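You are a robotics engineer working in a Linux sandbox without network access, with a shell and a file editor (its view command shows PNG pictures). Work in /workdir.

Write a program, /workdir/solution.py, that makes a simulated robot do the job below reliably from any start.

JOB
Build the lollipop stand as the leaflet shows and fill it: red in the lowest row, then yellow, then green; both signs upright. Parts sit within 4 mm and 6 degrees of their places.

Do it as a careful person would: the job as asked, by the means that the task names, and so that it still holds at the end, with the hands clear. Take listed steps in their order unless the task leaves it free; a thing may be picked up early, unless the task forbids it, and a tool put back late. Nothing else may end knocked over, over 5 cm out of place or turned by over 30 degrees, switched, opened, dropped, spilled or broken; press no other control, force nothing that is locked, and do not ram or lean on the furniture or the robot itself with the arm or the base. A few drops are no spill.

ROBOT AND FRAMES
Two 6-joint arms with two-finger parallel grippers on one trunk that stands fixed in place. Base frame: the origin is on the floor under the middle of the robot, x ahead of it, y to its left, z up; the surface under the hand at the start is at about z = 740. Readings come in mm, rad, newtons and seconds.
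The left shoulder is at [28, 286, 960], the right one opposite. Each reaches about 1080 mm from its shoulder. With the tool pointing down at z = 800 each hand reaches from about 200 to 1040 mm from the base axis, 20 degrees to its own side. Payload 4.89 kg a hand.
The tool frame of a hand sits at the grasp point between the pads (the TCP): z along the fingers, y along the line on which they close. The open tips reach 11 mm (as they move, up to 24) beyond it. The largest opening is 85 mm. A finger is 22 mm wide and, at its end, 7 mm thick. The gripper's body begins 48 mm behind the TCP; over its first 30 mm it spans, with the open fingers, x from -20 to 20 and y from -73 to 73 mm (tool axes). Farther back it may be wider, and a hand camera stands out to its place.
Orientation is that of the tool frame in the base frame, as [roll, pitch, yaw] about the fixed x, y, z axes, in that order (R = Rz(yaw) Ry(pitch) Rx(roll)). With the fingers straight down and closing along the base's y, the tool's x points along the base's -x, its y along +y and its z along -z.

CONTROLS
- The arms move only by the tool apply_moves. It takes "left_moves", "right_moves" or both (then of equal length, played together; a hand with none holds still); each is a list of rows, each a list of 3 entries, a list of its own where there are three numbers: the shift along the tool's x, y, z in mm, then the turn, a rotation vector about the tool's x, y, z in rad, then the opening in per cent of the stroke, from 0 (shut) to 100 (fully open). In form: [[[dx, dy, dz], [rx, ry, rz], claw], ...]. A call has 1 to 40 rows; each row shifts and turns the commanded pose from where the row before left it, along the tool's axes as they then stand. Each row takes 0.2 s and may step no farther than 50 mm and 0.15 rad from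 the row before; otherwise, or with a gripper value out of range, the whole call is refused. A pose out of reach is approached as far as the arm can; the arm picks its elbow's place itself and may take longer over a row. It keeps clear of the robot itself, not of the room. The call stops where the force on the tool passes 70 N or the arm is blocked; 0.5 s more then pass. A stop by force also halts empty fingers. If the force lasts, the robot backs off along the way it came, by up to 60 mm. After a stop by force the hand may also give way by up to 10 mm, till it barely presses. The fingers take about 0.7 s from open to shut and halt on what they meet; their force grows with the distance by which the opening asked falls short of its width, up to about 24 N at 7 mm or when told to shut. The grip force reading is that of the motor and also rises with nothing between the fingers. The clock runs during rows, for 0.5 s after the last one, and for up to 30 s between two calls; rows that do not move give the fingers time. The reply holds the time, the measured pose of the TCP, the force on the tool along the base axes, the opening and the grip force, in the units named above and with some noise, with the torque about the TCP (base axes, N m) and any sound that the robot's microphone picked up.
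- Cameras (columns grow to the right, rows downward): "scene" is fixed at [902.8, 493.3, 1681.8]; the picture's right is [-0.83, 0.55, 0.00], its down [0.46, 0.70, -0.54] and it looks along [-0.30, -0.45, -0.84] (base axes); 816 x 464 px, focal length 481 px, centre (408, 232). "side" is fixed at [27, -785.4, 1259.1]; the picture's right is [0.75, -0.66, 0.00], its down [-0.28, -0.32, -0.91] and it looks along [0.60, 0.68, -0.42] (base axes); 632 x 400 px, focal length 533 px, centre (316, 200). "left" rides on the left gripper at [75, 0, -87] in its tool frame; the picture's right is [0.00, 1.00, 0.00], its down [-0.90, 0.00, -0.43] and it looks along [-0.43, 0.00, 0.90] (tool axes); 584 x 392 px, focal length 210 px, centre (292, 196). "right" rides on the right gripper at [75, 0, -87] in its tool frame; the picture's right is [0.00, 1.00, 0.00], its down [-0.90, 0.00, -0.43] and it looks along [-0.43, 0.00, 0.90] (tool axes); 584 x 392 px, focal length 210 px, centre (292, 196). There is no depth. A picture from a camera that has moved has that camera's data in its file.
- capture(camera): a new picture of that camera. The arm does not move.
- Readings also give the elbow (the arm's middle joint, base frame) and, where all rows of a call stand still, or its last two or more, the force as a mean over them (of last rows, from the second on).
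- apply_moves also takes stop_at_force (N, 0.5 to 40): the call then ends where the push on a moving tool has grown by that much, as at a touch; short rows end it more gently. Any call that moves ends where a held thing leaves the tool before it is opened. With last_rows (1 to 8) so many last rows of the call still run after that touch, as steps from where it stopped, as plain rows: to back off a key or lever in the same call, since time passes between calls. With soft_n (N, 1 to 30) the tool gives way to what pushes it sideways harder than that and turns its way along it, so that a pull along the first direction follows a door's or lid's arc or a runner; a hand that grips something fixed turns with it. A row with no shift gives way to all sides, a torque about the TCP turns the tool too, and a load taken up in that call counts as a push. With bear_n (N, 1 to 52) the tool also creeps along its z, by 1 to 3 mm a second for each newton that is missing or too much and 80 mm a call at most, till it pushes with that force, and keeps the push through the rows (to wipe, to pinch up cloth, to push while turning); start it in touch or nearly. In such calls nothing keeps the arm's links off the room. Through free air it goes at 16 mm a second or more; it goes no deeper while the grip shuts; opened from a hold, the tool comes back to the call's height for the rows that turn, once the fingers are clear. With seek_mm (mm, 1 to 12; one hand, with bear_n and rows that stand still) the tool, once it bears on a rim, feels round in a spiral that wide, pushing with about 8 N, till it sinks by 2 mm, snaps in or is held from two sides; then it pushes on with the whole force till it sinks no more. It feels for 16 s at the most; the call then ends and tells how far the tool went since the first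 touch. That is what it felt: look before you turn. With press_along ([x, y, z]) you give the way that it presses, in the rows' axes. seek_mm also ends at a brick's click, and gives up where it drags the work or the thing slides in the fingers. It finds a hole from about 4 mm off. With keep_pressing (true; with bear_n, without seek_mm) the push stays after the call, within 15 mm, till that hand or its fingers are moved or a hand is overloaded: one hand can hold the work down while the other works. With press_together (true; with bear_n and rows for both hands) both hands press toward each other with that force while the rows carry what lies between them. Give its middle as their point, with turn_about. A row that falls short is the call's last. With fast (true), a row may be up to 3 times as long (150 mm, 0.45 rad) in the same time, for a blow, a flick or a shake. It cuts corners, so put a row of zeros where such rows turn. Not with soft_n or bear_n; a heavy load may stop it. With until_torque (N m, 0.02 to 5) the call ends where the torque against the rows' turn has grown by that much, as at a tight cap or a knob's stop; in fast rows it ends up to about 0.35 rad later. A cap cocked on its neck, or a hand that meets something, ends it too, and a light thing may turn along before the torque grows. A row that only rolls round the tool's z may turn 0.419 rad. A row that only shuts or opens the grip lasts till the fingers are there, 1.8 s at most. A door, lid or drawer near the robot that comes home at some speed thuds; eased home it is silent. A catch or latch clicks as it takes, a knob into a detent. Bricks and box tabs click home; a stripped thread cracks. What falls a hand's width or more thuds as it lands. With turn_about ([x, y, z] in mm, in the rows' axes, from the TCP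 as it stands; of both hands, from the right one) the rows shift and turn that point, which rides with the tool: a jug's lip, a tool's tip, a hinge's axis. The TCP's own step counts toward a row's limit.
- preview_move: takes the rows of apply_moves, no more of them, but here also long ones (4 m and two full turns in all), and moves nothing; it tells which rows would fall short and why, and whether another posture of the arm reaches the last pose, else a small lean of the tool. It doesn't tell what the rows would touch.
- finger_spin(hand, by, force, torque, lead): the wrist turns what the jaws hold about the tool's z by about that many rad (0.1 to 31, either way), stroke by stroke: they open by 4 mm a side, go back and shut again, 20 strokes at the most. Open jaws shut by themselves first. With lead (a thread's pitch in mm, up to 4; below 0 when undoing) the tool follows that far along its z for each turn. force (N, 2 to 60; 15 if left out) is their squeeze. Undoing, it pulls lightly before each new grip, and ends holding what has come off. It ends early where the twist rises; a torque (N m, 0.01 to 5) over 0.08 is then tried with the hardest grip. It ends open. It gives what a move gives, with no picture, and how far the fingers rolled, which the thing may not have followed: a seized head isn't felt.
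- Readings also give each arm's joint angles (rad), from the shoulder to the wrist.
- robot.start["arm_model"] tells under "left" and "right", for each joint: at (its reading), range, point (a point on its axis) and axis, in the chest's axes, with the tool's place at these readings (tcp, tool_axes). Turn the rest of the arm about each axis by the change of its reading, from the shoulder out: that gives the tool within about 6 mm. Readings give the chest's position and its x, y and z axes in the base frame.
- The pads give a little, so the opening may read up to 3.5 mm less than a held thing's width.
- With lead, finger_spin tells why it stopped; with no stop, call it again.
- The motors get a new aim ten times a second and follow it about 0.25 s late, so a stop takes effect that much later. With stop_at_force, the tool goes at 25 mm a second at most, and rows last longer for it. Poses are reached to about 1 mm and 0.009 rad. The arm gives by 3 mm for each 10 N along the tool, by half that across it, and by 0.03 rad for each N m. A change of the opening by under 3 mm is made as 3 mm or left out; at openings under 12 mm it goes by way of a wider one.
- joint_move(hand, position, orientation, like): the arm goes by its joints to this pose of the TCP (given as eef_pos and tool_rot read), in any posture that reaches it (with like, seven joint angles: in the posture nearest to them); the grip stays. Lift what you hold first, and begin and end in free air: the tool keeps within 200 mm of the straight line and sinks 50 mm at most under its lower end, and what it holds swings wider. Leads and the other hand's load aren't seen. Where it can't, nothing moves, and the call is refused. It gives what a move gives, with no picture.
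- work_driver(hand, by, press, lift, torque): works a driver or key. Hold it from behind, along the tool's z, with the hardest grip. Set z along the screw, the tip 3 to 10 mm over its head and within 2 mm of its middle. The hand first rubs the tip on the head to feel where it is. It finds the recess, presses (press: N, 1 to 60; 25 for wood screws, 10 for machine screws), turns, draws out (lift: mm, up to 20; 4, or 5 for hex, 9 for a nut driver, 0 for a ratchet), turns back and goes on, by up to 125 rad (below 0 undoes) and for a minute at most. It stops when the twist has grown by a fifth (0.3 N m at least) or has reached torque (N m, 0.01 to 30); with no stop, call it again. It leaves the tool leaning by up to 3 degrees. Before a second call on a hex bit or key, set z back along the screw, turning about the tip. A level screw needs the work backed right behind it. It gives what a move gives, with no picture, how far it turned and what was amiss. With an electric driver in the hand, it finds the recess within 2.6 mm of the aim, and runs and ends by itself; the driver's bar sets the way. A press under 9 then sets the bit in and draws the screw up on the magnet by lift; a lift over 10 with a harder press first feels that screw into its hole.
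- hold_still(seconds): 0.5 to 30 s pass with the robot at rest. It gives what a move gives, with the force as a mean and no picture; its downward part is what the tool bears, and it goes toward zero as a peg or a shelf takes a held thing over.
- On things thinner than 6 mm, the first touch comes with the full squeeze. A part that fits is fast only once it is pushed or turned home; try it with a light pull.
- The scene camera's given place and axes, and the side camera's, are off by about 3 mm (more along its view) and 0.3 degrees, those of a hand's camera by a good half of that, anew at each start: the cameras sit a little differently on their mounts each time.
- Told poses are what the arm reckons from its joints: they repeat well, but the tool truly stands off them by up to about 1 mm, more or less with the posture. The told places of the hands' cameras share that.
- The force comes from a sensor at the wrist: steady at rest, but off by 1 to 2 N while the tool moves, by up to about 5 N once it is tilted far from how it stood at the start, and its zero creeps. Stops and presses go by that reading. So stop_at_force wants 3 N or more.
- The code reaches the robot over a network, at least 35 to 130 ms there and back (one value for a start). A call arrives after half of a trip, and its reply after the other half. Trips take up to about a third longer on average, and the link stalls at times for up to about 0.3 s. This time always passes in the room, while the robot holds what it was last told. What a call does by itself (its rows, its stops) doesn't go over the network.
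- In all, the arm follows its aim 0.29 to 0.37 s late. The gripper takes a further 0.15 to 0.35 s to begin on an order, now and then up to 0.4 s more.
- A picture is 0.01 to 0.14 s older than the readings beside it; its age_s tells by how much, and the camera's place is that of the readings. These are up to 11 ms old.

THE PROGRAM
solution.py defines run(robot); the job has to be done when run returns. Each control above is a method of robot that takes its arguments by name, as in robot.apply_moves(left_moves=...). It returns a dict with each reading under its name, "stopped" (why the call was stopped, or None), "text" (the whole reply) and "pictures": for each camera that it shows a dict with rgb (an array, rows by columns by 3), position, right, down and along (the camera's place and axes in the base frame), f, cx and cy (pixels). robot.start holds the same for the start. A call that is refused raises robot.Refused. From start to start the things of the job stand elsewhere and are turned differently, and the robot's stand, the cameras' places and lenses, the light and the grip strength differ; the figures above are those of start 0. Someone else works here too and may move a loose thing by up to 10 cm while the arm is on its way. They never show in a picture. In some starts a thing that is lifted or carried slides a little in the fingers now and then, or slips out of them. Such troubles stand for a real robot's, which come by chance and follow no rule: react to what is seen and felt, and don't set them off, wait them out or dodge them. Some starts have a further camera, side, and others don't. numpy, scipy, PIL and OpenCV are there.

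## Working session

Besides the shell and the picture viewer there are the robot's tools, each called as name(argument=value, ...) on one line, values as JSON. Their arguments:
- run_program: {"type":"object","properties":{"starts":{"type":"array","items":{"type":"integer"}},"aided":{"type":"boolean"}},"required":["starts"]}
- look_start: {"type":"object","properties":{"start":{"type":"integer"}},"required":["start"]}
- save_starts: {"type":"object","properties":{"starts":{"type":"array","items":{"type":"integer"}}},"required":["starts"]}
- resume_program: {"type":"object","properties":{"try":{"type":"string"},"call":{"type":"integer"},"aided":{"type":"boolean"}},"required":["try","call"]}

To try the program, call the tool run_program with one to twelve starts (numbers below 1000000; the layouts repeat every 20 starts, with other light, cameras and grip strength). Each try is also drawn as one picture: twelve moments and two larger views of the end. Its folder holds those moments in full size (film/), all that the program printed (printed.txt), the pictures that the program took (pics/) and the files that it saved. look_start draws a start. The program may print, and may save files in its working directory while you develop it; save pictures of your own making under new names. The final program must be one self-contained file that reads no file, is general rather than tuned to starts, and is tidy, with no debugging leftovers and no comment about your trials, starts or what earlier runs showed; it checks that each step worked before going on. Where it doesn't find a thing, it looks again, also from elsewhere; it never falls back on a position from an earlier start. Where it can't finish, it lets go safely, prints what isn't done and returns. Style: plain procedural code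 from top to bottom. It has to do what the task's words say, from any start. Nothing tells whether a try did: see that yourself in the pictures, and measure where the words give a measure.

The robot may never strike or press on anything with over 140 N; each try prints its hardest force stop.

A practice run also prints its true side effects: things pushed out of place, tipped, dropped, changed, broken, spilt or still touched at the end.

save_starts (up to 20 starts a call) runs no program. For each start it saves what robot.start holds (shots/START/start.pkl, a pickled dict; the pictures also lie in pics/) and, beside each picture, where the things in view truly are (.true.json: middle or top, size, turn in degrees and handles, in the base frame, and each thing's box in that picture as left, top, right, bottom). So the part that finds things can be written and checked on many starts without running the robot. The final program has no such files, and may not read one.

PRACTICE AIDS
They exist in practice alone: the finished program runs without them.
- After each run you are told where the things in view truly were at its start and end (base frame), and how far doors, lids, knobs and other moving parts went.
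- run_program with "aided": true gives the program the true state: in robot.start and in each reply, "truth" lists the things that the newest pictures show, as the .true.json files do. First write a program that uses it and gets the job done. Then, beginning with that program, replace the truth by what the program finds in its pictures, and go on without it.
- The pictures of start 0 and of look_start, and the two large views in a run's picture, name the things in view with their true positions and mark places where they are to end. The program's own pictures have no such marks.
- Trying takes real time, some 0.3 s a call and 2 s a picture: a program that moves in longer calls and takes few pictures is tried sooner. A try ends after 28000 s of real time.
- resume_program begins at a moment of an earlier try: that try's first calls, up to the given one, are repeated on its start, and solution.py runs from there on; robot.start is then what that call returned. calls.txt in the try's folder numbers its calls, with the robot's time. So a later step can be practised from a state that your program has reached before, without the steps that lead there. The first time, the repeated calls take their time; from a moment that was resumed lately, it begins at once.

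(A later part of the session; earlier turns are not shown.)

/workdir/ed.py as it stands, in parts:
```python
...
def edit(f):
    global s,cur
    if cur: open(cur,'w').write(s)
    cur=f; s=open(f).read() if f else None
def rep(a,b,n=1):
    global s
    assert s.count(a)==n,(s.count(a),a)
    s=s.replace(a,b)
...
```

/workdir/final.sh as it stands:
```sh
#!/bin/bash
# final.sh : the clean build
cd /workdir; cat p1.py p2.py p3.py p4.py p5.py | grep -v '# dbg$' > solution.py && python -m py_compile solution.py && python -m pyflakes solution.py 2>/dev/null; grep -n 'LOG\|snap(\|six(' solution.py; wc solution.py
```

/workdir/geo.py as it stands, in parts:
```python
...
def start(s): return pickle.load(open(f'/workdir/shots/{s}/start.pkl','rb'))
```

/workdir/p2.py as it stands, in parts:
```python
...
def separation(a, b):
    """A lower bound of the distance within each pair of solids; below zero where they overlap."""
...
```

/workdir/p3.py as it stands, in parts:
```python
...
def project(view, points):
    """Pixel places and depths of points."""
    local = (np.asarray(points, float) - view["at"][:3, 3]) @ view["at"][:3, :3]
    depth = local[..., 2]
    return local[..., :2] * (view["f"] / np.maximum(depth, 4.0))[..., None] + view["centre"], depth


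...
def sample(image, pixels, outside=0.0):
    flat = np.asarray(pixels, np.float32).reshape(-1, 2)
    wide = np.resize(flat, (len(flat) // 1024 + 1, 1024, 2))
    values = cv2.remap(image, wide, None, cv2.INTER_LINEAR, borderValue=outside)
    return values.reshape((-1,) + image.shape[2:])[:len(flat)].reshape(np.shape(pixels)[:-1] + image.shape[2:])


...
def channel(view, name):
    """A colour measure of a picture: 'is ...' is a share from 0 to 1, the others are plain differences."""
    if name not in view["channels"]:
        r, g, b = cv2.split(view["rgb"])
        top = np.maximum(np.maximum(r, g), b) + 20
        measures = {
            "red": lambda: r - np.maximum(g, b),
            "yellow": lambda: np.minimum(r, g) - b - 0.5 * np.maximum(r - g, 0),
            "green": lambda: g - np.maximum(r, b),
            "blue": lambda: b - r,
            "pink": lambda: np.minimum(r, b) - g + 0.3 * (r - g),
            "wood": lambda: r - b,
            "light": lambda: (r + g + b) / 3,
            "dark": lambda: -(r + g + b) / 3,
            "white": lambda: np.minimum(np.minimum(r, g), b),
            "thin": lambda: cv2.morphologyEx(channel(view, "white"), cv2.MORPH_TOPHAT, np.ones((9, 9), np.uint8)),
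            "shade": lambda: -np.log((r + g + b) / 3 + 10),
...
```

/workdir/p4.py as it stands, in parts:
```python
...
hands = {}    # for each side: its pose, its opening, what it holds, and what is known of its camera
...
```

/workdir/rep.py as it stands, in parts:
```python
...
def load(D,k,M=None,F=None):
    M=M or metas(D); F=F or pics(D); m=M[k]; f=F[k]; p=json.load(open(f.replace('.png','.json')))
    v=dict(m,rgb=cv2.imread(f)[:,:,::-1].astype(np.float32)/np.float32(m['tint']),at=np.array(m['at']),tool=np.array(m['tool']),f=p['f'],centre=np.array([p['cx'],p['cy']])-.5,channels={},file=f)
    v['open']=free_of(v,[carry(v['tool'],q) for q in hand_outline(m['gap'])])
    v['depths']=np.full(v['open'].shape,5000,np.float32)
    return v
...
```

```bash
cd /workdir && cat p2.py; sed -n 1,30p p1.py
```

```text
# ---------------------------------------------------------------- reach and clearance
# A solid is a row of 16 numbers: middle, axes, half sizes, and a radius by which the box is rounded out.

JOINT_RANGE = np.array([[-170, 61], [-95, 112], [7, 159], [-66, 271], [18, 147], [-175, 175]])
SHOULDER = np.array([60.0, -420.0, 960.0])
MIRROR = {"right": np.array([1.0, 1.0, 1.0]), "left": np.array([1.0, -1.0, 1.0])}


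def solid(T, half=(0, 0, 0), radius=0.0):
    return np.concatenate([T[:3, 3], T[:3, :3].ravel(), half, [radius]])


def boxed(pieces, radius=0.0):
    rows = []
    for corners in pieces:
        edges = corners[[4, 2, 1]] - corners[0]
        rows.append(solid(frame(corners.mean(0), unit(edges).T), np.linalg.norm(edges, axis=1) / 2, radius))
    return rows


def corners_of(body):
    half = body[12:15] + body[15]
    return carry(frame(body[:3], body[3:12].reshape(3, 3)), box(*np.ravel([-half, half], "F")))


def placed(poses, solids):
    """Solids carried along by each of some frames: an array of poses by solids by 16."""
    solids, R = np.asarray(solids), poses[:, None, :3, :3]
    middle = (R @ solids[:, :3, None])[..., 0] + poses[:, None, :3, 3]
    axes = (R @ solids[:, 3:12].reshape(-1, 3, 3)).reshape(len(poses), -1, 9)
    return np.concatenate([middle, axes, np.broadcast_to(solids[:, 12:], middle.shape[:2] + (4,))], -1)


def separation(a, b):
    """A lower bound of the distance within each pair of solids; below zero where they overlap."""
    Ra, Rb = a[:, 3:12].reshape(-1, 3, 3), b[:, 3:12].reshape(-1, 3, 3)
    R = Ra.transpose(0, 2, 1) @ Rb
    t = np.einsum("nij,ni->nj", Ra, b[:, :3] - a[:, :3])
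    back = np.einsum("nij,ni->nj", R, t)
    own, other = np.broadcast_to(np.eye(3), R.shape), R.transpose(0, 2, 1)
    nearest = [t - np.clip(t, -a[:, 12:15], a[:, 12:15]), np.einsum("nij,nj->ni", R, back - np.clip(back, -b[:, 12:15], b[:, 12:15]))]
    axes = np.concatenate([own, other, np.cross(own[:, :, None], other[:, None]).reshape(-1, 9, 3), np.stack(nearest, 1)], 1)
    length = np.linalg.norm(axes, axis=-1)
    gaps = np.abs(axes @ t[..., None]) - np.abs(axes) @ a[:, 12:15, None] - np.abs(axes @ R) @ b[:, 12:15, None]
    return np.where(length > 1e-6, gaps[..., 0] / (length + 1e-12), -99).max(1) - a[:, 15] - b[:, 15]


def nearness(moving, obstacles, far=30.0):
    """For each set of moving solids, the least distance to the obstacles, counted up to far."""
    obstacles = np.asarray(obstacles)
    flat = moving.reshape(-1, 16)
    size = np.linalg.norm(flat[:, 12:15], axis=1) + flat[:, 15] + far
    least, pairs = np.full(len(flat), far), []
    for k, obstacle in enumerate(obstacles):
        local = np.abs((flat[:, :3] - obstacle[:3]) @ obstacle[3:12].reshape(3, 3)) - obstacle[12:15]
        near = np.flatnonzero((np.maximum(local, 0) ** 2).sum(1) < (size + obstacle[15]) ** 2)
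        pairs.append(np.stack([near, np.full(len(near), k)]))
    i, k = np.hstack(pairs)
    np.minimum.at(least, i, separation(flat[i], obstacles[k]))
    return least.reshape(moving.shape[:2]).min(1)


def posture(side, poses):
    """The arm's joint angles at each tool pose, the degrees it has to spare there, and points along its links."""
    z, x = poses[:, :3, 2] * MIRROR[side], poses[:, :3, 0] * MIRROR[side]
    wrist = poses[:, :3, 3] * MIRROR[side] - 242.1 * z - SHOULDER
    radius = np.hypot(wrist[:, 0], wrist[:, 1])
    pan = np.arctan2(wrist[:, 1], wrist[:, 0]) - np.arcsin(133.8 / np.maximum(radius, 134))
    ahead = np.stack([np.cos(pan), np.sin(pan), 0 * pan], -1)
    across = np.cross(UP, ahead)
    link = unit(np.cross(z, across) + 1e-9)
    forearm_end = wrist - 100 * link
    out, up = (forearm_end * ahead).sum(1), forearm_end[:, 2]
    cosine = np.clip((out ** 2 + up ** 2 - 425 ** 2 - 392 ** 2) / (2 * 425 * 392), -1, 1)
    elbow = np.arccos(cosine)
    lift = np.arctan2(out, up) - np.arctan2(392 * np.sin(elbow), 425 + 392 * cosine)
    pitch = lift + elbow - np.arctan2(-link[:, 2], (link * ahead).sum(1))
    roll = np.arctan2((x * np.cross(link, z)).sum(1), -(x * link).sum(1))
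    joints = np.degrees(np.stack([pan, lift, elbow, pitch, np.arccos(np.clip((z * across).sum(1), -1, 1)), roll], -1))
    spare = np.column_stack([joints - JOINT_RANGE[:, 0], JOINT_RANGE[:, 1] - joints, (radius - 210) / 8]).min(1)
    elbow_at = 425 * (np.sin(lift)[:, None] * ahead + np.cos(lift)[:, None] * UP)
    forearm = [elbow_at + share * (forearm_end - 127 * across - elbow_at) for share in (0.4, 0.6, 0.8, 1.0)]
    points = np.stack([wrist + 55 * z, wrist, wrist - 25 * z, forearm_end, forearm_end - 60 * across] + forearm, 1)
    return joints, spare, (points + SHOULDER) * MIRROR[side]


def tool_pose(side, joints):
    pan, lift, elbow, pitch, tilt, roll = np.radians(joints)
    ahead = np.array([np.cos(pan), np.sin(pan), 0.0])
    across = np.cross(UP, ahead)
    upper, fore, link = (np.sin(a) * ahead + np.cos(a) * UP for a in (lift, lift + elbow, lift + elbow - pitch + np.pi / 2))
    z = np.cos(tilt) * across + np.sin(tilt) * np.cross(across, link)
    x = np.sin(roll) * np.cross(link, z) - np.cos(roll) * link
    position = SHOULDER + 425 * upper + 392 * fore + 133.8 * across + 100 * link + 242.1 * z
    position, x, z = np.array([position, x, z]) * MIRROR[side]
    return frame(position, np.array([x, np.cross(z, x), z]).T)


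def hand_solids(gap):
    """The hand in its tool frame; the farther from the finger tips, the more margin is built in."""
    face, tip = gap / 2, tip_reach(gap)
    solids = boxed([box(-20, 20, -70, 70, -92, -50), box(-57, -30, -23, 23, -123, -83), box(38, 105, -22, 22, -125, -82)], 2)
    solids.append(solid(shift(z=-150), (12, 12, 34), 29))
    for side in (1, -1):
        flip = [1, side, 1]
        solids += boxed([box(-11, 11, face, face + 7.5, tip - 38, tip) * flip, box(-7, 7, face, face + 12.5, tip - 38, tip - 5) * flip])
        solids += boxed([box(-14, 14, face - 2, face + 31, -36, tip - 38) * flip, box(-19, 19, 8, face / 2 + 52, -50, -34) * flip], 1)
    return solids


def arm_solids(side, pose, gap):
    points = posture(side, pose[None])[2][0]
    elbow = points[5] + 2 * (points[5] - points[6])
    upper = [solid(shift(*p), radius=100) for p in np.linspace(elbow, points[5], 3)]
    return list(placed(pose[None], hand_solids(gap))[0]) + [solid(shift(*p), radius=80) for p in points] + upper


def clearance(side, poses, gap, obstacles, load=(), margin=7):
    """How far hand, load and arm stay from the obstacles at each pose; -99 where the joints lack their margin."""
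    poses = np.asarray(poses)
    _, spare, points = posture(side, poses)
    reached, result = spare > margin, np.full(len(poses), -99.0)
    if reached.any():
        arm = np.tile(solid(np.eye(4), radius=58), (reached.sum(), points.shape[1], 1))
        arm[..., :3] = points[reached]
        result[reached] = nearness(np.hstack([placed(poses[reached], hand_solids(gap) + list(load)), arm]), obstacles)
    return result


def line(A, B, step=44.0, step_angle=7.5):
    """Poses from A (left out) straight to B."""
    swing = Rotation.from_matrix(B[:3, :3] @ A[:3, :3].T).as_rotvec(degrees=True)
    n = int(max(apart(A, B)[0] / step, np.linalg.norm(swing) / step_angle)) + 1
    return [frame(A[:3, 3] + share * (B[:3, 3] - A[:3, 3]), (nudge([0, 0, 0, *(share * swing)]) @ A)[:3, :3])
            for share in np.arange(1, n + 1) / n]


def sweep(side, A, B, step=44.0, step_angle=7.5):
    """Poses from A (left out) to B, with the joints turning evenly."""
    first, last = posture(side, np.array([A, B]))[0]
    coarse = [tool_pose(side, joints) for joints in np.linspace(first, last, 7)]
    longest = np.max([np.divide(apart(S, T), (step, step_angle)) for S, T in zip(coarse, coarse[1:])])
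    return [tool_pose(side, joints) for joints in np.linspace(first, last, int(6 * longest) + 2)[1:]]


def raised(side, T, height):
    """A pose lifted to a height, and drawn toward the shoulder or away from it as far as the arm needs."""
    inward = unit((SHOULDER * MIRROR[side] - T[:3, 3]) * [1, 1, 0])
    poses = np.array([shift(*(inward * d + UP * (height - T[2, 3]))) @ T for d in sorted(range(-160, 300, 20), key=abs)])
    joints, spare, _ = posture(side, poses)
    good = (spare > 3) & (joints[:, 2] > 24)
    return poses[np.argmax(good)] if height > T[2, 3] and good.any() else T


def route(side, start, goal, gap, obstacles, load=()):
    """The lowest way from pose to pose that stays clear, or None."""
    ends = clearance(side, [start, goal], gap, obstacles, load, -99) - 2
    if ends[1] < -4:
        return None
    margin = min(posture(side, start[None])[1][0], 3) - 2
    for height, move in itertools.product((0, 860, 920, 980, 1040, 1100, 1160), (line, lambda *poses: sweep(side, *poses))):
        A, B = raised(side, start, height), raised(side, goal, height)
        up, across, down = [start] + line(start, A, 15), move(A, B, 15, 4), line(B, goal, 15)
        poses = np.array(up + across + down)
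        if np.abs(np.diff(posture(side, poses)[0], axis=0)).max() < 20:
            growing = [min(ends + 0.04 * np.array([sum(apart(T, A)), sum(apart(T, B))])) for T in across]
            needed = np.minimum(15, [ends[0]] * len(up) + growing + [ends[1]] * len(down))
            if (clearance(side, poses, gap, obstacles, load, margin) > needed).all():
                way = line(start, A) + move(A, B) + line(B, goal)
                return [T for T, before in zip(way, [start] + way) if sum(apart(T, before)) > 0.01] or [goal]
    return None
"""Builds the lollipop stand in the leaflet's order and fills it. Lengths in mm, angles in degrees."""
import itertools

import cv2
import numpy as np
from scipy.optimize import least_squares
from scipy.spatial.transform import Rotation

# ---------------------------------------------------------------- frames

TABLE = 740.0
UP = np.array([0.0, 0.0, 1.0])


def unit(v):
    return v / np.linalg.norm(v, axis=-1, keepdims=True)


def frame(position=(0, 0, 0), rotation=np.eye(3)):
    T = np.eye(4)
    T[:3, :3], T[:3, 3] = rotation, position
    return T


def shift(x=0.0, y=0.0, z=0.0):
    return frame((x, y, z))


def turn(axis, degrees):
    i, j = {"x": (1, 2), "y": (2, 0), "z": (0, 1)}[axis]
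```

run_program(starts=[219], aided=true)

```text
start 219: the program ran to its end; ended at 1634 s after 757 calls; force stops 0; side effects: none; picture: runs/054_start219/film.png
truly, at the start (base frame, mm): stand base middle [589.0, 110.0, 749.0], turned -179.0 degrees; stepped cheek middle [812.0, 430.0, 826.0], turned -86.0 degrees; stepped cheek middle [766.0, 427.0, 826.0], turned -86.0 degrees; price plate middle [775.0, 302.0, 767.0], turned -86.0 degrees; pink sign middle [859.0, 394.0, 793.0], turned -86.0 degrees; white rail middle [371.0, 322.0, 752.0], turned 90.0 degrees; strawberry lollipop middle [470.0, -341.0, 748.0], turned -61.0 degrees; strawberry lollipop middle [780.0, -30.0, 748.0], turned 19.0 degrees; strawberry lollipop middle [535.0, -342.0, 748.0], turned 99.0 degrees; strawberry lollipop middle [362.0, -180.0, 748.0], turned -39.0 degrees; white rail middle [469.0, 361.0, 752.0], turned -94.0 degrees; lemon lollipop middle [785.0, -334.0, 748.0], turned -75.0 degrees; lemon lollipop middle [626.0, -48.0, 748.0], turned 107.0 degrees; lemon lollipop middle [449.0, -92.0, 748.0], turned -152.0 degrees; lemon lollipop middle [507.0, -49.0, 748.0], turned 129.0 degrees; white rail middle [576.0, 407.0, 752.0], turned -96.0 degrees
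truly, at the end (base frame, mm): stand base middle [589.0, 110.0, 749.0], turned -179.0 degrees; stepped cheek middle [690.0, 104.0, 826.0], turned -89.0 degrees; stepped cheek middle [489.0, 100.0, 826.0], turned -89.0 degrees; price plate middle [587.0, 192.0, 767.0], turned -179.0 degrees; pink sign middle [590.0, 40.0, 923.0], turned -179.0 degrees; white rail middle [588.0, 153.0, 783.0], turned 1.0 degrees; strawberry lollipop middle [609.0, 156.0, 821.0], turned -13.0 degrees; strawberry lollipop middle [518.0, 150.0, 821.0], turned -14.0 degrees; strawberry lollipop middle [563.0, 155.0, 821.0], turned 31.0 degrees; strawberry lollipop middle [656.0, 157.0, 821.0], turned -13.0 degrees; white rail middle [589.0, 112.0, 807.0], turned -179.0 degrees; lemon lollipop middle [518.0, 112.0, 845.0], turned 1.0 degrees; lemon lollipop middle [660.0, 115.0, 845.0], turned 16.0 degrees; lemon lollipop middle [565.0, 113.0, 845.0], turned 3.0 degrees; lemon lollipop middle [614.0, 114.0, 845.0], turned -1.0 degrees; white rail middle [590.0, 70.0, 831.0], turned -179.0 degrees
MEM 1 peak 103 now 104 ['learn_table', 'survey', 'go', 'go', 'drive']
MEM 9 peak 119 now 119 ['run', 'learn_table', 'survey', 'go', 'drive']
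MEM 18 peak 192 now 192 ['run', 'learn_table', 'calibrate', 'go', 'drive']
MEM 30 peak 208 now 208 ['run', 'learn_table', 'calibrate', 'go', 'drive']
MEM 36 peak 434 now 387 ['fit_in', 'look', 'go', 'go', 'drive']
MEM 100 peak 434 now 387 ['fit_in', 'insert_part', 'bring', 'go', 'drive']
MEM 200 peak 434 now 387 ['fit_in', 'measure', 'look', 'go', 'drive']
a rail: it slipped out of the fingers
MEM 300 peak 434 now 387 ['run', 'persist', 'fit_in', 'look', 'take_picture']
MEM 400 peak 434 now 388 ['persist', 'fill_hole', 'plant', 'slide', 'drive']
MEM 500 peak 434 now 388 ['fill_hole', 'plant', 'lower', 'slide', 'drive']
MEM 600 peak 434 now 388 ['persist', 'fill_hole', 'plant', 'see_held_lollipop', 'take_picture']
MEM 700 peak 434 now 388 ['persist', 'fit_in', 'measure', 'look', 'take_picture']
The stand is built and filled.
```

```bash
cd /workdir && cat ed.py | head -20; grep -n '"rgb"\|"channels"\|"tint"\|tint=' p*.py dbg.py; sed -n '331,$p' p5.py
```

```text
cur=None; s=None
def edit(f):
    global s,cur
    if cur: open(cur,'w').write(s)
    cur=f; s=open(f).read() if f else None
def rep(a,b,n=1):
    global s
    assert s.count(a)==n,(s.count(a),a)
    s=s.replace(a,b)
def cut(a,b,new):
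    global s
    i=s.index(a); j=s.index(b,i) if b else len(s); s=s[:i]+new+s[j:]
p3.py:28:    mask = np.ones(view["rgb"].shape[:2], np.uint8)
p3.py:71:    colours = np.vstack([sample(view["rgb"], project(view, spots)[0])[sighted(view, spots)[1]] for view in views])
p3.py:79:    if name not in view["channels"]:
p3.py:80:        r, g, b = cv2.split(view["rgb"])
p3.py:105:        view["channels"][name] = measures[name]().astype(np.float32)
p3.py:106:    return view["channels"][name]
p4.py:112:    view = {"side": side, "rgb": picture["rgb"].astype(np.float32) / hand["tint"], "channels": {},
p4.py:115:            "depths": np.full(picture["rgb"].shape[:2], 5000, np.float32)}
p4.py:380:        hand.update(tint=np.ones(3, np.float32), correction=np.eye(4))
p4.py:383:        hands[side]["tint"] = table_tint([view for view in views if view["side"] == side])
p4.py:384:    views = [dict(view, rgb=view["rgb"] / hands[view["side"]]["tint"]) for view in views]
dbg.py:23:    META.append(dict(n=LAST['n'],side=view['side'],who=who,at=view['at'].tolist(),tool=view['tool'].tolist(),gap=h['gap'],tint=h['tint'].tolist(),holds=h['holds'],
    swing = (yaw - heading(own[:3, 0]) + 180) % 360 - 180
    path = [np.unravel_index(np.argmin(np.hypot(x - own[0, 3], y - own[1, 3]) + np.abs(swing) + 1e4 * (y < edge)), x.shape)]
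    while 0 < costs[path[-1]] < 1e6:
        near = (path[-1] + steps) % x.shape
        path.append(tuple(near[np.argmin(costs[tuple(near.T)] + lengths)]))
    return [cells.reshape(x.shape + (4, 4))[cell] @ inverse(own) for cell in path[1:] or path]


def drag(robot, name):
    """Presses the finger tips on a thing and slides it some way along its path."""
    T, path = things[name], [np.eye(4)] + drag_path(name)[:16]
    top = np.max(pieces_of(name, T), (0, 1))[2]
    wide, spots = PRESS.get(kind_of(name), (0, [(0, 0, 0)]))
    options = []
    for side, spot, lean, (opening, yaw) in itertools.product(SIDES, spots, (0, 20, -20), [(wide, 90), (wide, 270)] + [(0, yaw) for yaw in range(0, 360, 45)]):
        x, y, z = carry(T, spot)
        start = lying(x, y, heading(T[:3, 0]) + yaw, min(z + 12, top) + 4 * abs(lean) / 20) @ turn("y", lean) @ DOWN @ shift(z=-tip_reach(opening))
        poses = np.array([shift(z=top - z + 25) @ start] + [step @ start for step in path])
        good = clearance(side, poses, opening, surroundings(side, name)) > 2
        good[1:] &= np.abs(np.diff(posture(side, poses)[0], axis=0)).max(1) < 30
        count = np.argmin(np.append(good, False))
        merit = min(count, 8) + 0.1 * count + 4 * (opening == wide) - 0.1 * spots.index(spot) - 0.03 * abs(lean) - 99 * (count < 3)
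        options.append((merit, side, opening, poses[:count]))
    merit, side, opening, poses = max(options, key=lambda option: option[0])
    LOG("drag", name, side, opening, len(poses), len(path), six(path[len(poses) - 2] @ T @ shift(*middle_of(name))))  # dbg
    if merit < 0:
        raise Setback("no grasp is free")
    hand = hands[side]
    go(robot, side, poses[0], opening)
    height = lower(robot, side, shift(z=-25) @ poses[1], 4) - 25
    stroke = [poses[1]] * 6 + [pose for A, B in zip(poses[1:], poses[2:]) for pose in line(A, B, 12 if top < TABLE + 14 else 5)]
    drive(robot, side, [shift(z=height) @ pose for pose in stroke], bear_n=7, press_along=(-hand["pose"][2, :3]).tolist())
    things[name] = path[len(poses) - 2] @ T
    if slide(robot, side, shift(z=60) @ hand["pose"], 12):
        slide(robot, side, shift(z=45) @ hand["pose"], 12)


def make_ready(robot, name, targets):
    """Lays a thing down anew or drags it, so that it becomes easier to bring to one of the targets."""
    if not move_aside(robot, [name], targets, things):
        drag(robot, name)
    find_again(robot, kind_of(name), 0)


def recover(robot):
    """After a setback: puts back what a hand still holds, and frees the hands."""
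    for side, hand in hands.items():
        try:
            if hand["holds"]:
                slide(robot, side, shift(z=25) @ hand["pose"], 8, stop_at_force=15)
                put_down(robot, side, hand["taken_from"])
        except Setback as trouble:
            print(f"It could not be put back: {trouble}")
            if hand["holds"]:
                lower(robot, side, shift(z=TABLE - hand["pose"][2, 3]) @ hand["pose"])
        if hand["engaged"]:
            let_go(robot, side)
        if not route(side, hand["pose"], REST[side], hand["gap"], table_top + surroundings(side)):
            slide(robot, side, shift(z=50) @ hand["pose"], 12, stop_at_force=8)


def find_again(robot, kind, attempt):
    """Looks over the whole table for the base and for the loose things."""
    views = survey(robot, attempt)
    find_base(views)
    find_block(views)
    find_rack(views)
    if kind in COLOURS:
        views += check_holes(robot)
    fallen.clear()
    if not find_rails(views) and kind == "rail":
        find_fallen(robot, next(f"rail {n}" for n in (1, 2, 3) if f"rail {n}" not in things), views)
    for name in [name for name in IN_RACK if kind_of(name) == kind and name not in seats][:1]:
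        find_fallen(robot, name, views)
    for colour in COLOURS:
        if not find_lollipops(robot, views, colour) and colour == kind:
            views += look(robot, SIDES[attempt % 2], carry(things["base"], 30 * UP), range(15 * attempt, 360, 60), 50, 300)
            find_lollipops(robot, views, colour)


# ---------------------------------------------------------------- building the stand

def measure(robot, side, name):
    """Looks at a part from several sides and notes where it really is."""
    middle, along = carry(things[name], middle_of(name)), heading(things[name][:3, 0])
    if kind_of(name) == "rail":
        views = look(robot, side, middle, (along + 90, along - 90), 22, 200)
    else:
        views = look(robot, side, middle, along + np.array([55, 125, 235, 305]), 38, 240)
    T, seen = fit_part(views, name)
    if not seen:
        raise Setback("it is not where it should be")
    things[name] = T
    return views


def check_base(views):
    """Notes the base's place as the pictures show it."""
    base, share = fit_base(views)
    if share < 0.45:
        raise Setback("the base is not where it was")
    set_base(base)


def see_held(robot, side):
    """Sees with both hands' cameras how a flat part lies in the fingers, and where the base is."""
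    hand, name = hands[side], hands[side]["holds"]
    middle, along = carry(things[name], middle_of(name)), heading(things[name][:3, 0])
    views = look(robot, OTHER[side], middle, along + np.array([50, 90, 130, 230, 270, 310]), 52, 300)
    go(robot, OTHER[side], REST[OTHER[side]], 85)
    views = [without(view, [corners_of(body) for body in arm_solids(side, hand["pose"], hand["gap"])], 1) for view in views]
    views.append(take_picture(robot, side))
    pivots = np.array([shift(z=-sag) @ hand["pose"] @ shift(z=12) @ turn("y", angle) @ shift(z=-12) @ inverse(hand["grasp"])
                       for angle in range(-69, 70, 3) for sag in range(-4, 31, 2)])
    things[name] = pivots[np.argmax(cover_scores(past_things(views, name), kind_of(name), pivots, 300))]
    held, play = inverse(hand["pose"]) @ things[name], 1.0 * (hand["width"] > 10)
    sights = [(uncovered(view, name), pieces_of(name, held), PAINT[kind_of(name)]) for view in views]
    tool, share, _ = fit_outline(sights, hand["pose"], (4, 1, 4, play, 3, play), WIDE)
    LOG("peer", len(views), round(share, 2), six(hand["grasp"] @ held), six(hand["grasp"] @ inverse(hand["pose"]) @ tool @ held), off(name, tool @ held))  # dbg
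    if share < 0.5:
        raise Setback("it is not seen in the fingers")
    hand["grasp"] = inverse(tool @ held) @ hand["pose"]
    check_base(views)


def see_held_rail(robot, side):
    """Sees how a rail lies in the fingers."""
    hand, view = hands[side], take_picture(robot, side)
    held, rings = fit_dots([view], RAIL_HOLES, view["tool"] @ inverse(hand["grasp"]), "blue", 6, (4, 0.3, 5, 0.2, 3, 0.3), 10)
    LOG("held", rings, six(hand["grasp"] @ inverse(view["tool"]) @ held), off("rail", held))  # dbg
    hand["grasp"] = inverse(held) @ view["tool"]


def across_cheeks(seat):
    """A seat that spans the cheeks, moved to where the cheeks really stand."""
    points = [carry(seats[name], carry(inverse(nominal), seat[:3, 3] + [0, nominal[1, 3], 0]))
              for name, nominal in zip(sorted((n for n in seats if kind_of(n) == "cheek"), key=lambda n: seats[n][1, 3]), SEATS["cheek"])]
    return lying(*np.mean(points, 0)[:2], heading(points[1] - points[0]), seat[2, 3])


def sits(name, seat):
    """Whether a part is in a seat on the base, either way round."""
    middle = shift(*middle_of(name))
    errors = [apart(things[name] @ middle, things["base"] @ seat @ turn("z", flip) @ middle) for flip in (0, 180)]
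    return any(distance < 3.3 and angle < (4 if name == "plate" else 2.5) for distance, angle in errors)


def feel_in(robot, side, seat, tries):
    """Lowers the held part into its seat, at small offsets where it does not go straight in; returns whether it went in."""
    hand, kind = hands[side], kind_of(hands[side]["holds"])
    mouth, weight = MOUTH[kind], 1.1 if kind == "cheek" else 0.7
    offsets = itertools.product((0, -1.2, 1.2, -2.4, 2.4), (0, 1.1, -1.1, 2.2, -2.2), (0, 1, -1) if hand["width"] > 30 else (0,))
    offsets = sorted(offsets, key=lambda offset: np.linalg.norm(np.multiply(offset, (1, weight, 1.3))))
    over = things["base"] @ seat @ hand["grasp"]
    slide(robot, side, shift(z=RISE[kind] - 3) @ over)
    if slide(robot, side, shift(z=mouth + 8) @ over, 2, stop_at_force=4):
        tries = 0
    for offset in offsets[:tries]:
        goal = things["base"] @ seat @ lying(*offset, 0) @ hand["grasp"]
        slide(robot, side, shift(z=max(mouth + 3, hand["pose"][2, 3] - goal[2, 3] - 3 * (not any(offset)))) @ goal)
        left = lower(robot, side, shift(z=-3) @ goal, 4, 1) - 3
        LOG("left", offset, round(left, 1), (inverse(things["base"] @ seat) @ things[hand["holds"]])[:2, 3])  # dbg
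        for _ in range(2):
            if 3 < left < mouth - 1:
                left = lower(robot, side, shift(z=-3 - left) @ hand["pose"], 4, 1) - 3
                LOG("left", "(more)", round(left, 1), (inverse(things["base"] @ seat) @ things[hand["holds"]])[:2, 3])  # dbg
        if left < (3 if kind == "rail" else 8):
            return True
        slide(robot, side, shift(z=3) @ hand["pose"])
    slide(robot, side, shift(z=RISE[kind]) @ over, 8)
    return False


def insert_part(robot, way):
    """Brings the held part to its seat and lets go of it there."""
    side, kind, seat = way["side"], kind_of(way["name"]), inverse(things["base"]) @ way["target"]
    askew = hands[side]["taken_from"][2, 2] < 0.98 or abs(way["grasp"][0, 3]) > 45
    for attempt in range(int(askew), 3):
        bring(robot, side, things["base"] @ seat)
        if kind == "rail":
            see_held_rail(robot, side)
        elif attempt:
            see_held(robot, side)
            bring(robot, side, things["base"] @ seat)
        else:
            check_base([take_picture(robot, side)])
        if feel_in(robot, side, seat, (7, 15, 25)[attempt]):
            return let_go(robot, side)
    snags.append(hands[side]["taken_from"] @ way["grasp"])
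    raise Setback("it does not go in")


def fit_in(robot, kind, seat):
    """One attempt at putting a loose part of a kind in a seat."""
    def targets():
        return [things["base"] @ seat @ turn("z", flip) for flip in ((0,) if kind == "cheek" else (0, 180))]

    name = next((name for name in loose(kind) if sits(name, seat)), None)
    if name is None:
        for _ in range(12):
            names = [name for name in loose(kind) if name in fallen] or sorted(loose(kind))[:1 if kind == "cheek" else 3]
            way = best_plan([name for name in names if kind != "rail" or rail_roll(name) == 0], targets())
            if way or not names:
                break
            make_ready(robot, names[0], targets())
        if way is None:
            raise Setback("no grasp is free")
        name, side = way["name"], way["side"]
        check_base(look(robot, side, carry(things["base"], seat[:3, 3] * [0, 0, 0.5]), heading(things["base"][:3, 0]) + np.array([0, 120, 240]), 20, 280))
        measure(robot, side, name)
        way = plan(name, placing_grasps(name), targets(), [side])
        if way is None:
            raise Setback("no grasp is free")
        take(robot, way)
        insert_part(robot, way)
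        things[name] = way["target"]
    else:
        side = by_reach(things[name][:3, 3])[0]
    check_base(measure(robot, side, name))
    LOG("sits", six(inverse(things["base"] @ seat) @ things[name]))  # dbg
    if not sits(name, seat):
        raise Setback("it does not sit right")
    seats[name] = inverse(things["base"]) @ things[name]


# ---------------------------------------------------------------- filling the stand

def hole_seats():
    """For the lollipop of each hole, by its name: how it stands on the base. The top row comes first."""
    rails = [seat if seat[1, 0] > 0 else seat @ turn("z", 180) for name, seat in seats.items() if kind_of(name) == "rail"]
    return {f"{colour} lollipop {n + 1}": shift(*carry(rail, hole + UP * (STICK - HOLE_DEPTH))) @ turn("z", 180) @ DOWN
            for colour, rail in zip(COLOURS, sorted(rails or SEATS["rail"], key=lambda seat: -seat[2, 3])) for n, hole in enumerate(RAIL_HOLES)}


def stances(hole_name):
    """How a lollipop may be held over its hole: best from the front of the stand."""
    return [things["base"] @ hole_seats()[hole_name] @ turn("z", swing) for swing in sorted(range(-165, 181, 15), key=abs)]


def block_hold(side, name, grasp):
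    """Where the other hand can hold the block down while this one pulls a lollipop out of it; or None."""
    tool, spots = things[name] @ grasp, carry(things["block"], list(itertools.product((-35, 0, 35), (-55, 0, 55), [32])))
    stations = [tool] + [step @ tool for step in way_out(side, name, things[name], grasp, table_top)]
    obstacles = table_top + boxed(others("block") + pieces_of("leaflet", things["leaflet"]))
    obstacles += [s for T in stations for s in arm_solids(side, T, 40)]
    leans = np.array([turn("z", toward) @ turn("y", lean) @ turn("z", roll) @ DOWN @ shift(z=-tip_reach(0))
                      for toward in range(0, 360, 30) for lean in (25, 45) for roll in (0, 90, 180, 270)])
    poses = np.vstack([shift(*spot) @ leans for spot in spots])
    rooms = np.min([clearance(OTHER[side], poses @ shift(z=-back), 0, obstacles) for back in (0, STAND_OFF)], 0)
    merits = np.where(rooms > 15, rooms - 0.15 * np.repeat(np.linalg.norm(spots - things[name][:3, 3], axis=1), len(leans)), -99)
    return next((poses[k] for k in np.argsort(-merits)[:5] if rooms[k] > 15
                 and route(OTHER[side], REST[OTHER[side]], shift(z=25) @ poses[k], 0, obstacles)), None)


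def pull_from_block(robot):
    """Pulls each lodged lollipop out of the block, which the other hand holds down, and lays it on the table."""
    for _ in range(6):
        name = next((name for colour in COLOURS for name in loose(colour) if lodged(things[name])), None)
        if name is None:
            return
        rated = rated_grasps(name, placing_grasps(name) if things[name][2, 2] < -0.6 else moving_grasps(name), SIDES, things)
        rated = list(itertools.islice((entry for entry in rated[:400] if block_hold(entry[1], name, entry[2][1]) is not None), 12))
        places = spare_places(name, things, False)[:60] if rated else ()
        ways = (plan(name, None, [shift(z=1) @ place @ turn("z", roll) for roll in range(0, 360, 10)], rated=rated) for place in places)
        way = next(filter(None, ways), None)
        if way is None:
            raise Setback("no grasp is free")
        side, holder = way["side"], hands[OTHER[way["side"]]]
        take(robot, dict(way, hold=block_hold(side, name, way["grasp"])))
        slide(robot, OTHER[side], shift(z=25) @ holder["pose"], 8)
        holder["engaged"] = False
        put_down(robot, side, way["target"])
        find_again(robot, None, 0)
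    raise Setback("one does not come out of the block")


def clear_site(robot):
    """Moves away the lollipops that the stand, once built, would hem in."""
    for colour in COLOURS:
        built = {f"cheek seat {n}": seat for n, seat in enumerate(SEATS["cheek"])} | {f"rail seat {n}": seat for n, seat in enumerate(SEATS["rail"])}
        built |= {name: seat for name, seat in hole_seats().items() if COLOURS.index(kind_of(name)) < COLOURS.index(colour)}
        for name in loose(colour):
            later = {other: T for other, T in things.items() if kind_of(other) not in ("cheek", "rail")}
            later |= {other: things["base"] @ seat for other, seat in built.items()}
            if np.linalg.norm(things[name][:3, 3] - things["base"][:3, 3]) < 260:
                grasps = placing_grasps(name) + moving_grasps(name)
                now, then = (max([entry[0] for entry in rated_grasps(name, grasps, SIDES, world)], default=-20) for world in (things, later))
                LOG("site", name, things[name][:3, 3], round(now, 1), round(then, 1))  # dbg
                if then < min(4, now - 1):
                    move_aside(robot, [name], stances(colour + " lollipop 2"), later)


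def stands(T, hole):
    return np.linalg.norm(T[:2, 3] - hole[:2, 3]) < 12 and abs(T[2, 3] - hole[2, 3]) < 5


def check_holes(robot):
    """Looks at the rows and notes in which holes a lollipop stands; returns the pictures."""
    middle, front = carry(things["base"], (0, 0, 120)), heading(-things["base"][:3, 0])
    views = look(robot, by_reach(middle)[0], middle, front + np.array([-60, 0, 60]), 35, 220)
    for name, seat in hole_seats().items():
        T, wrapper, stick = fit_lollipop(views, kind_of(name), things["base"] @ seat, (3, 3, 3, 0, 0))
        LOG("hole", name, round(wrapper, 2), round(stick, 2), six(inverse(things["base"] @ seat) @ T), off(name, T))  # dbg
        if wrapper > 0.6 and stands(T, things["base"] @ seat):
            things[name], seats[name] = T, inverse(things["base"]) @ T
        elif name in seats:
            del things[name], seats[name]
    return views


def see_held_lollipop(robot, side):
    """Sees how a lollipop lies in the fingers."""
    hand, view = hands[side], take_picture(robot, side)
    colour, swings = kind_of(hand["holds"]), np.array(list(itertools.product(range(-20, 21, 2), repeat=2)))
    frames = np.array([view["tool"] @ inverse(hand["grasp"]) @ turn("x", a) @ turn("y", b) for a, b in swings])
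    scores = stick_scores([view], colour, frames[0, :3, 3], frames[:, :3, 2]) - 0.01 * np.linalg.norm(swings, axis=1)
    held, wrapper, stick = fit_across_sight(view, colour, frames[np.argmax(scores)], 6)
    LOG("held", round(wrapper, 2), round(stick, 2), swings[np.argmax(scores)], six(hand["grasp"] @ inverse(view["tool"]) @ held), off(colour, held))  # dbg
    if wrapper < 0.7:
        raise Setback("it is not seen in the fingers")
    if stick > 0.5:
        hand["grasp"] = inverse(held) @ view["tool"]


def see_stick_and_holes(robot, side):
    """Notes from over a hole how the held lollipop's stick has swung, and where the rings of the holes are."""
    hand, view = hands[side], take_picture(robot, side)
    held = fit_stick_sideways(view, kind_of(hand["holds"]), view["tool"] @ inverse(hand["grasp"]))
    LOG("swing", six(hand["grasp"] @ inverse(view["tool"]) @ held), off(hand["holds"], held))  # dbg
    hand["grasp"] = inverse(held) @ view["tool"]
    dots = np.vstack([carry(seats[name], RAIL_HOLES) for name in seats if kind_of(name) == "rail"])
    hiding = others(*(name for name in things if kind_of(name) not in COLOURS))
    base, rings = fit_dots([without(view, hiding, 1)], dots, things["base"], "blue", 6, 2 * FLAT)
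    LOG("rings", rings, six(inverse(things["base"]) @ base))  # dbg
    if rings:
        set_base(base)
    else:
        check_base([view])


def plant(robot, way):
    """Stands the held lollipop in its hole; it lets go only once the stick has touched the hole's bottom."""
    side, hand, seat = way["side"], hands[way["side"]], inverse(things["base"]) @ way["target"]
    offsets = [(0, 0)] + [(radius, angle) for radius, step in ((2.2, 90), (4.2, 60), (6.5, 180)) for angle in range(0, 360, step)]
    see_held_lollipop(robot, side)
    bring(robot, side, way["target"])
    for tries in (5, len(offsets)):
        slide(robot, side, shift(z=HOLE_DEPTH + 11) @ things["base"] @ seat @ hand["grasp"], 4, stop_at_force=5)
        see_stick_and_holes(robot, side)
        for radius, angle in offsets[:tries]:
            goal = things["base"] @ seat @ turn("z", angle) @ shift(radius) @ turn("z", -angle) @ hand["grasp"]
            slide(robot, side, shift(z=HOLE_DEPTH + 7) @ goal)
            left = lower(robot, side, shift(z=-7) @ goal, 6, 2) - 7
            LOG("left", radius, angle, round(left, 1))  # dbg
            if left < -5:
                slide(robot, side, shift(z=HOLE_DEPTH + 11) @ goal, 8)
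                break
            if left < 7:
                let_go(robot, side)
                things[way["name"]] = things["base"] @ seat
                return
            slide(robot, side, shift(z=10) @ hand["pose"])
    raise Setback("the stick does not find the hole")


def fill_hole(robot, hole_name):
    """One attempt at standing a loose lollipop in a hole, unless one is there; one that has fallen on the stand goes first."""
    if hole_name in seats:
        return
    colour = kind_of(hole_name)
    names = [name for name in loose(colour) if on_stand(things[name])] or loose(colour)
    if not names:
        raise Setback("no loose one is to be seen")
    way = best_plan(names, stances(hole_name))
    if way is None or way["merit"] < 1.5 and not snags:
        if move_aside(robot, [way["name"]] if way else names, stances(hole_name), things) or way is None:
            way = best_plan(loose(colour), stances(hole_name))
    if way is None:
        if not on_stand(things[names[0]]):
            drag(robot, names[0])
        raise Setback("no grasp is free")
    take(robot, way)
    plant(robot, way)
    T, wrapper, stick = fit_across_sight(take_picture(robot, way["side"]), colour, things[way["name"]], 0)
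    LOG("stands", round(wrapper, 2), round(stick, 2), six(inverse(things[way["name"]]) @ T), off(colour, T))  # dbg
    if wrapper < 0.55 or not stands(T, things[way["name"]]):
        raise Setback("it does not stand in its hole")
    del things[way["name"]]
    things[hole_name], seats[hole_name] = T, inverse(things["base"]) @ T


# ---------------------------------------------------------------- the job

def persist(robot, what, kind, step, *arguments):
    """Does a step; after a setback it frees the hands, looks again and tries anew."""
    LOG("=====", what)  # dbg
    snags.clear()
    for attempt in range(8):
        try:
            if attempt:
                find_again(robot, kind, attempt)
            return step(robot, *arguments)
        except Setback as trouble:
            print(f"{what}: {trouble}")
            LOG("!!!!!", what, trouble)  # dbg
            recover(robot)
    raise Setback(what)


def fill_rows(robot):
    """Fills the empty holes until a look at the rows shows a lollipop in each."""
    for _ in range(3):
        for name in hole_seats():
            persist(robot, name, kind_of(name), fill_hole, name)
        persist(robot, "the check of the rows", None, check_holes)
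        if all(name in seats for name in hole_seats()):
            return
    raise Setback("filling the rows")


def run(robot):
    for side in SIDES:
        hands[side] = {"opening": 85.0, "holds": None, "engaged": False, "width": 0.0}
    note(robot.start)
    for side, hand in hands.items():
        hand["mount"] = inverse(hand["pose"]) @ camera_frame(robot.start["pictures"][side])
    try:
        for attempt in range(4):
            try:
                learn_table(robot, attempt)
                break
            except Setback as trouble:
                print(f"looking over the table: {trouble}")
                recover(robot)
        else:
            raise Setback("finding the parts")
        persist(robot, "freeing the lollipops", None, pull_from_block)
        persist(robot, "clearing the site", None, clear_site)
        for seat in SEATS["cheek"]:
            persist(robot, "a cheek", "cheek", fit_in, "cheek", seat)
        persist(robot, "the price plate", "plate", fit_in, "plate", SEATS["plate"][0])
        for seat in SEATS["rail"]:
            persist(robot, "a rail", "rail", fit_in, "rail", across_cheeks(seat))
        fill_rows(robot)
        persist(robot, "the sign", "sign", fit_in, "sign", across_cheeks(SEATS["sign"][0]))
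        fill_rows(robot)
        print("The stand is built and filled.")
    except Setback as trouble:
        print(f"Not done: {trouble}, and the steps after it.")
    for side in SIDES:
        try:
            go(robot, side, REST[side], 85)
        except Setback as trouble:
            print(f"The {side} arm is not at rest: {trouble}")
```

```bash
cd /workdir && mkdir -p old/c12 && cp p*.py dbg.py rep.py old/c12/ && python - <<'EOF'
exec(open('ed.py').read())
edit('p3.py')
rep('''sample(view["rgb"], project(view, spots)[0])[sighted''','''sample(view["rgb"].astype(np.float32), project(view, spots)[0])[sighted''')
rep('''    """A colour measure of a picture: 'is ...' is a share from 0 to 1, the others are plain differences."""
    if name not in view["channels"]:
        r, g, b = cv2.split(view["rgb"])
''','''    """A colour measure of a picture: 'is ...' is a share from 0 to 1, the others are plain differences.

    A picture keeps only its three latest measures, to save memory.
    """
    kept = view["channels"]
    if name not in kept:
        r, g, b = (plane.astype(np.float32) / tint for plane, tint in zip(cv2.split(view["rgb"]), view["tint"]))
''')
rep('''        view["channels"][name] = measures[name]().astype(np.float32)
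    return view["channels"][name]
''','''        kept[name] = measures[name]().astype(np.float32)
    kept[name] = kept.pop(name)
    if len(kept) > 3:
        del kept[next(iter(kept))]
    return kept[name]
''')
edit('p4.py')
rep('''"rgb": picture["rgb"].astype(np.float32) / hand["tint"], "channels": {},''','''"rgb": picture["rgb"], "tint": hand["tint"], "channels": {},''')
rep('''dict(view, rgb=view["rgb"] / hands[view["side"]]["tint"])''','''dict(view, tint=hands[view["side"]]["tint"])''')
edit('p5.py')
rep('''    for attempt in range(8):
        try:
            if attempt:''','''    for attempt in range(12):
        try:
            if attempt:''')
edit('rep.py')
rep('''rgb=cv2.imread(f)[:,:,::-1].astype(np.float32)/np.float32(m['tint'])''','''rgb=cv2.imread(f)[:,:,::-1].copy(),tint=np.float32(m['tint'])''')
edit(None)
EOF
python - <<'EOF'
import pickle,glob
s=pickle.load(open(sorted(glob.glob('/workdir/shots/*/start.pkl'))[0],'rb'))
p=s['pictures']['left']['rgb']; print(type(p),p.dtype,p.shape,p.flags['C_CONTIGUOUS'],p.flags['WRITEABLE'])
EOF
./final.sh && cat exm.py >> solution.py
```

```text
<class 'numpy.ndarray'> uint8 (392, 584, 3) True True
  2025  13981 104520 solution.py
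```

run_program(starts=[216], aided=true)

```text
start 216: the program ran to its end; ended at 1714 s after 869 calls; force stops 0; side effects: none; picture: runs/055_start216/film.png
truly, at the start (base frame, mm): stand base middle [576.0, -16.0, 749.0], turned -95.0 degrees; stepped cheek middle [804.0, 307.0, 826.0], turned -71.0 degrees; stepped cheek middle [761.0, 292.0, 826.0], turned -71.0 degrees; price plate middle [803.0, 174.0, 767.0], turned -71.0 degrees; pink sign middle [859.0, 284.0, 793.0], turned -71.0 degrees; white rail middle [536.0, 301.0, 752.0], turned -87.0 degrees; strawberry lollipop middle [448.0, -301.0, 748.0], turned -90.0 degrees; strawberry lollipop middle [614.0, -404.0, 764.0], turned 38.0 degrees; strawberry lollipop middle [611.0, -480.0, 748.0], turned 170.0 degrees; strawberry lollipop middle [751.0, -309.0, 748.0], turned 173.0 degrees; white rail middle [638.0, 263.0, 752.0], turned 112.0 degrees; lemon lollipop middle [761.0, -121.0, 748.0], turned -165.0 degrees; lemon lollipop middle [386.0, -210.0, 748.0], turned -2.0 degrees; lemon lollipop middle [525.0, -371.0, 748.0], turned -178.0 degrees; lemon lollipop middle [761.0, -10.0, 748.0], turned -122.0 degrees; white rail middle [369.0, 179.0, 752.0], turned -87.0 degrees
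truly, at the end (base frame, mm): stand base middle [576.0, -16.0, 749.0], turned -95.0 degrees; stepped cheek middle [594.0, 83.0, 826.0], turned -5.0 degrees; stepped cheek middle [577.0, -117.0, 826.0], turned -5.0 degrees; price plate middle [496.0, -10.0, 767.0], turned -95.0 degrees; pink sign middle [647.0, -22.0, 923.0], turned -95.0 degrees; white rail middle [576.0, -16.0, 807.0], turned -95.0 degrees; strawberry lollipop middle [538.0, 56.0, 821.0], turned 70.0 degrees; strawberry lollipop middle [535.0, 8.0, 821.0], turned -19.0 degrees; strawberry lollipop middle [531.0, -36.0, 821.0], turned 72.0 degrees; strawberry lollipop middle [526.0, -83.0, 821.0], turned 102.0 degrees; white rail middle [534.0, -13.0, 783.0], turned 85.0 degrees; lemon lollipop middle [568.0, -86.0, 845.0], turned 100.0 degrees; lemon lollipop middle [572.0, -39.0, 845.0], turned 99.0 degrees; lemon lollipop middle [580.0, 52.0, 845.0], turned 39.0 degrees; lemon lollipop middle [575.0, 5.0, 845.0], turned 100.0 degrees; white rail middle [618.0, -20.0, 831.0], turned -95.0 degrees
MEM 1 peak 102 now 103 ['learn_table', 'survey', 'go', 'go', 'drive']
MEM 19 peak 156 now 156 ['run', 'learn_table', 'calibrate', 'go', 'drive']
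MEM 38 peak 244 now 236 ['find_lollipops', 'look', 'go', 'go', 'drive']
MEM 100 peak 244 now 220 ['run', 'persist', 'fit_in', 'look', 'take_picture']
a cheek: it slipped out of the fingers
MEM 200 peak 244 now 232 ['fit_in', 'insert_part', 'feel_in', 'slide', 'drive']
MEM 300 peak 244 now 232 ['run', 'persist', 'fit_in', 'look', 'take_picture']
a rail: it slipped out of the fingers
a rail: it slipped out of the fingers
MEM 400 peak 244 now 232 ['run', 'persist', 'find_again', 'survey', 'take_picture']
MEM 500 peak 244 now 232 ['fill_hole', 'plant', 'let_go', 'grip', 'drive']
MEM 600 peak 244 now 232 ['persist', 'fill_hole', 'take', 'go', 'drive']
MEM 617 peak 2562 now 268 ['fill_hole', 'drag', 'go', 'grip', 'drive']
yellow lollipop 4: no grasp is free
MEM 700 peak 2562 now 268 ['persist', 'fill_hole', 'take', 'slide', 'drive']
the sign: it slipped out of the fingers
MEM 800 peak 2562 now 268 ['survey', 'go', 'go', 'slide', 'drive']
The stand is built and filled.
```

```bash
cd /workdir && python - <<'EOF'
exec(open('ed.py').read())
edit('p2.py')
rep('''    i, k = np.hstack(pairs)
    np.minimum.at(least, i, separation(flat[i], obstacles[k]))
''','''    pairs = np.hstack(pairs)
    for i, k in np.array_split(pairs, pairs.shape[1] // 4000 + 1, axis=1):
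        np.minimum.at(least, i, separation(flat[i], obstacles[k]))
''')
edit(None)
EOF
ls runs/*/meta.jsonl | tail -30 | tr '\n' ' '; cat t8.py | head -30
```

```text
runs/031_start19/meta.jsonl runs/031_start2/meta.jsonl runs/032_start21/meta.jsonl runs/032_start22/meta.jsonl runs/032_start31/meta.jsonl runs/032_start32/meta.jsonl runs/032_start33/meta.jsonl runs/032_start34/meta.jsonl runs/033_start31/meta.jsonl runs/034_start34/meta.jsonl runs/035_start34/meta.jsonl runs/036_start22/meta.jsonl runs/037_start32/meta.jsonl runs/038_start34/meta.jsonl runs/039_start31/meta.jsonl runs/041_start17/meta.jsonl runs/042_start37/meta.jsonl runs/042_start57/meta.jsonl runs/043_start37/meta.jsonl runs/043_start77/meta.jsonl runs/044_start37/meta.jsonl runs/045_start77/meta.jsonl runs/046_start37/meta.jsonl runs/047_start77/meta.jsonl runs/048_start37/meta.jsonl runs/049_start77/meta.jsonl runs/051_start137/meta.jsonl runs/051_start37/meta.jsonl runs/051_start77/meta.jsonl runs/051_start97/meta.jsonl exec(open('rep.py').read())
def setup(D):
    M=metas(D)
    m=next((m for m in M if sum(kind_of(k) in COLOURS for k in m['things'])==12 and 'block' in m['things']),None)
    things.clear(); things.update({k:np.array(a) for k,a in m['things'].items()})
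    for s in SIDES: hands[s]=dict(pose=REST[s],holds=None,gap=85,opening=85,engaged=False,width=0)
class Done(Exception): pass
def take(robot,way):
    T=things[way['name']]@way['grasp']
    print('   ',way['side'],round(way['merit'],1),'tool z',T[:3,2].round(2).tolist(),'hold',way['hold'][:3,3].round(0),way['hold'][:3,2].round(2).tolist(),'to',way['target'][:3,3].round(0)); raise Done
def trial(name):
    t=time.time()
    try: pull_from_block(None)
    except Done: pass
    except Setback as e: print('    FAIL',e)
    print('   ',round(time.time()-t,1),'s')
setup('runs/030_start17'); trial('red 3')
for D in ('runs/032_start32','runs/024_start4'):
  for xy in ((73,-60),(-73,20),(0,93),(20,-93)):
    setup(D); things['red 1']=pointing(carry(things['block'],(*xy,82)),(0.02,0,-1)); print(D,xy); trial('red 1')
```

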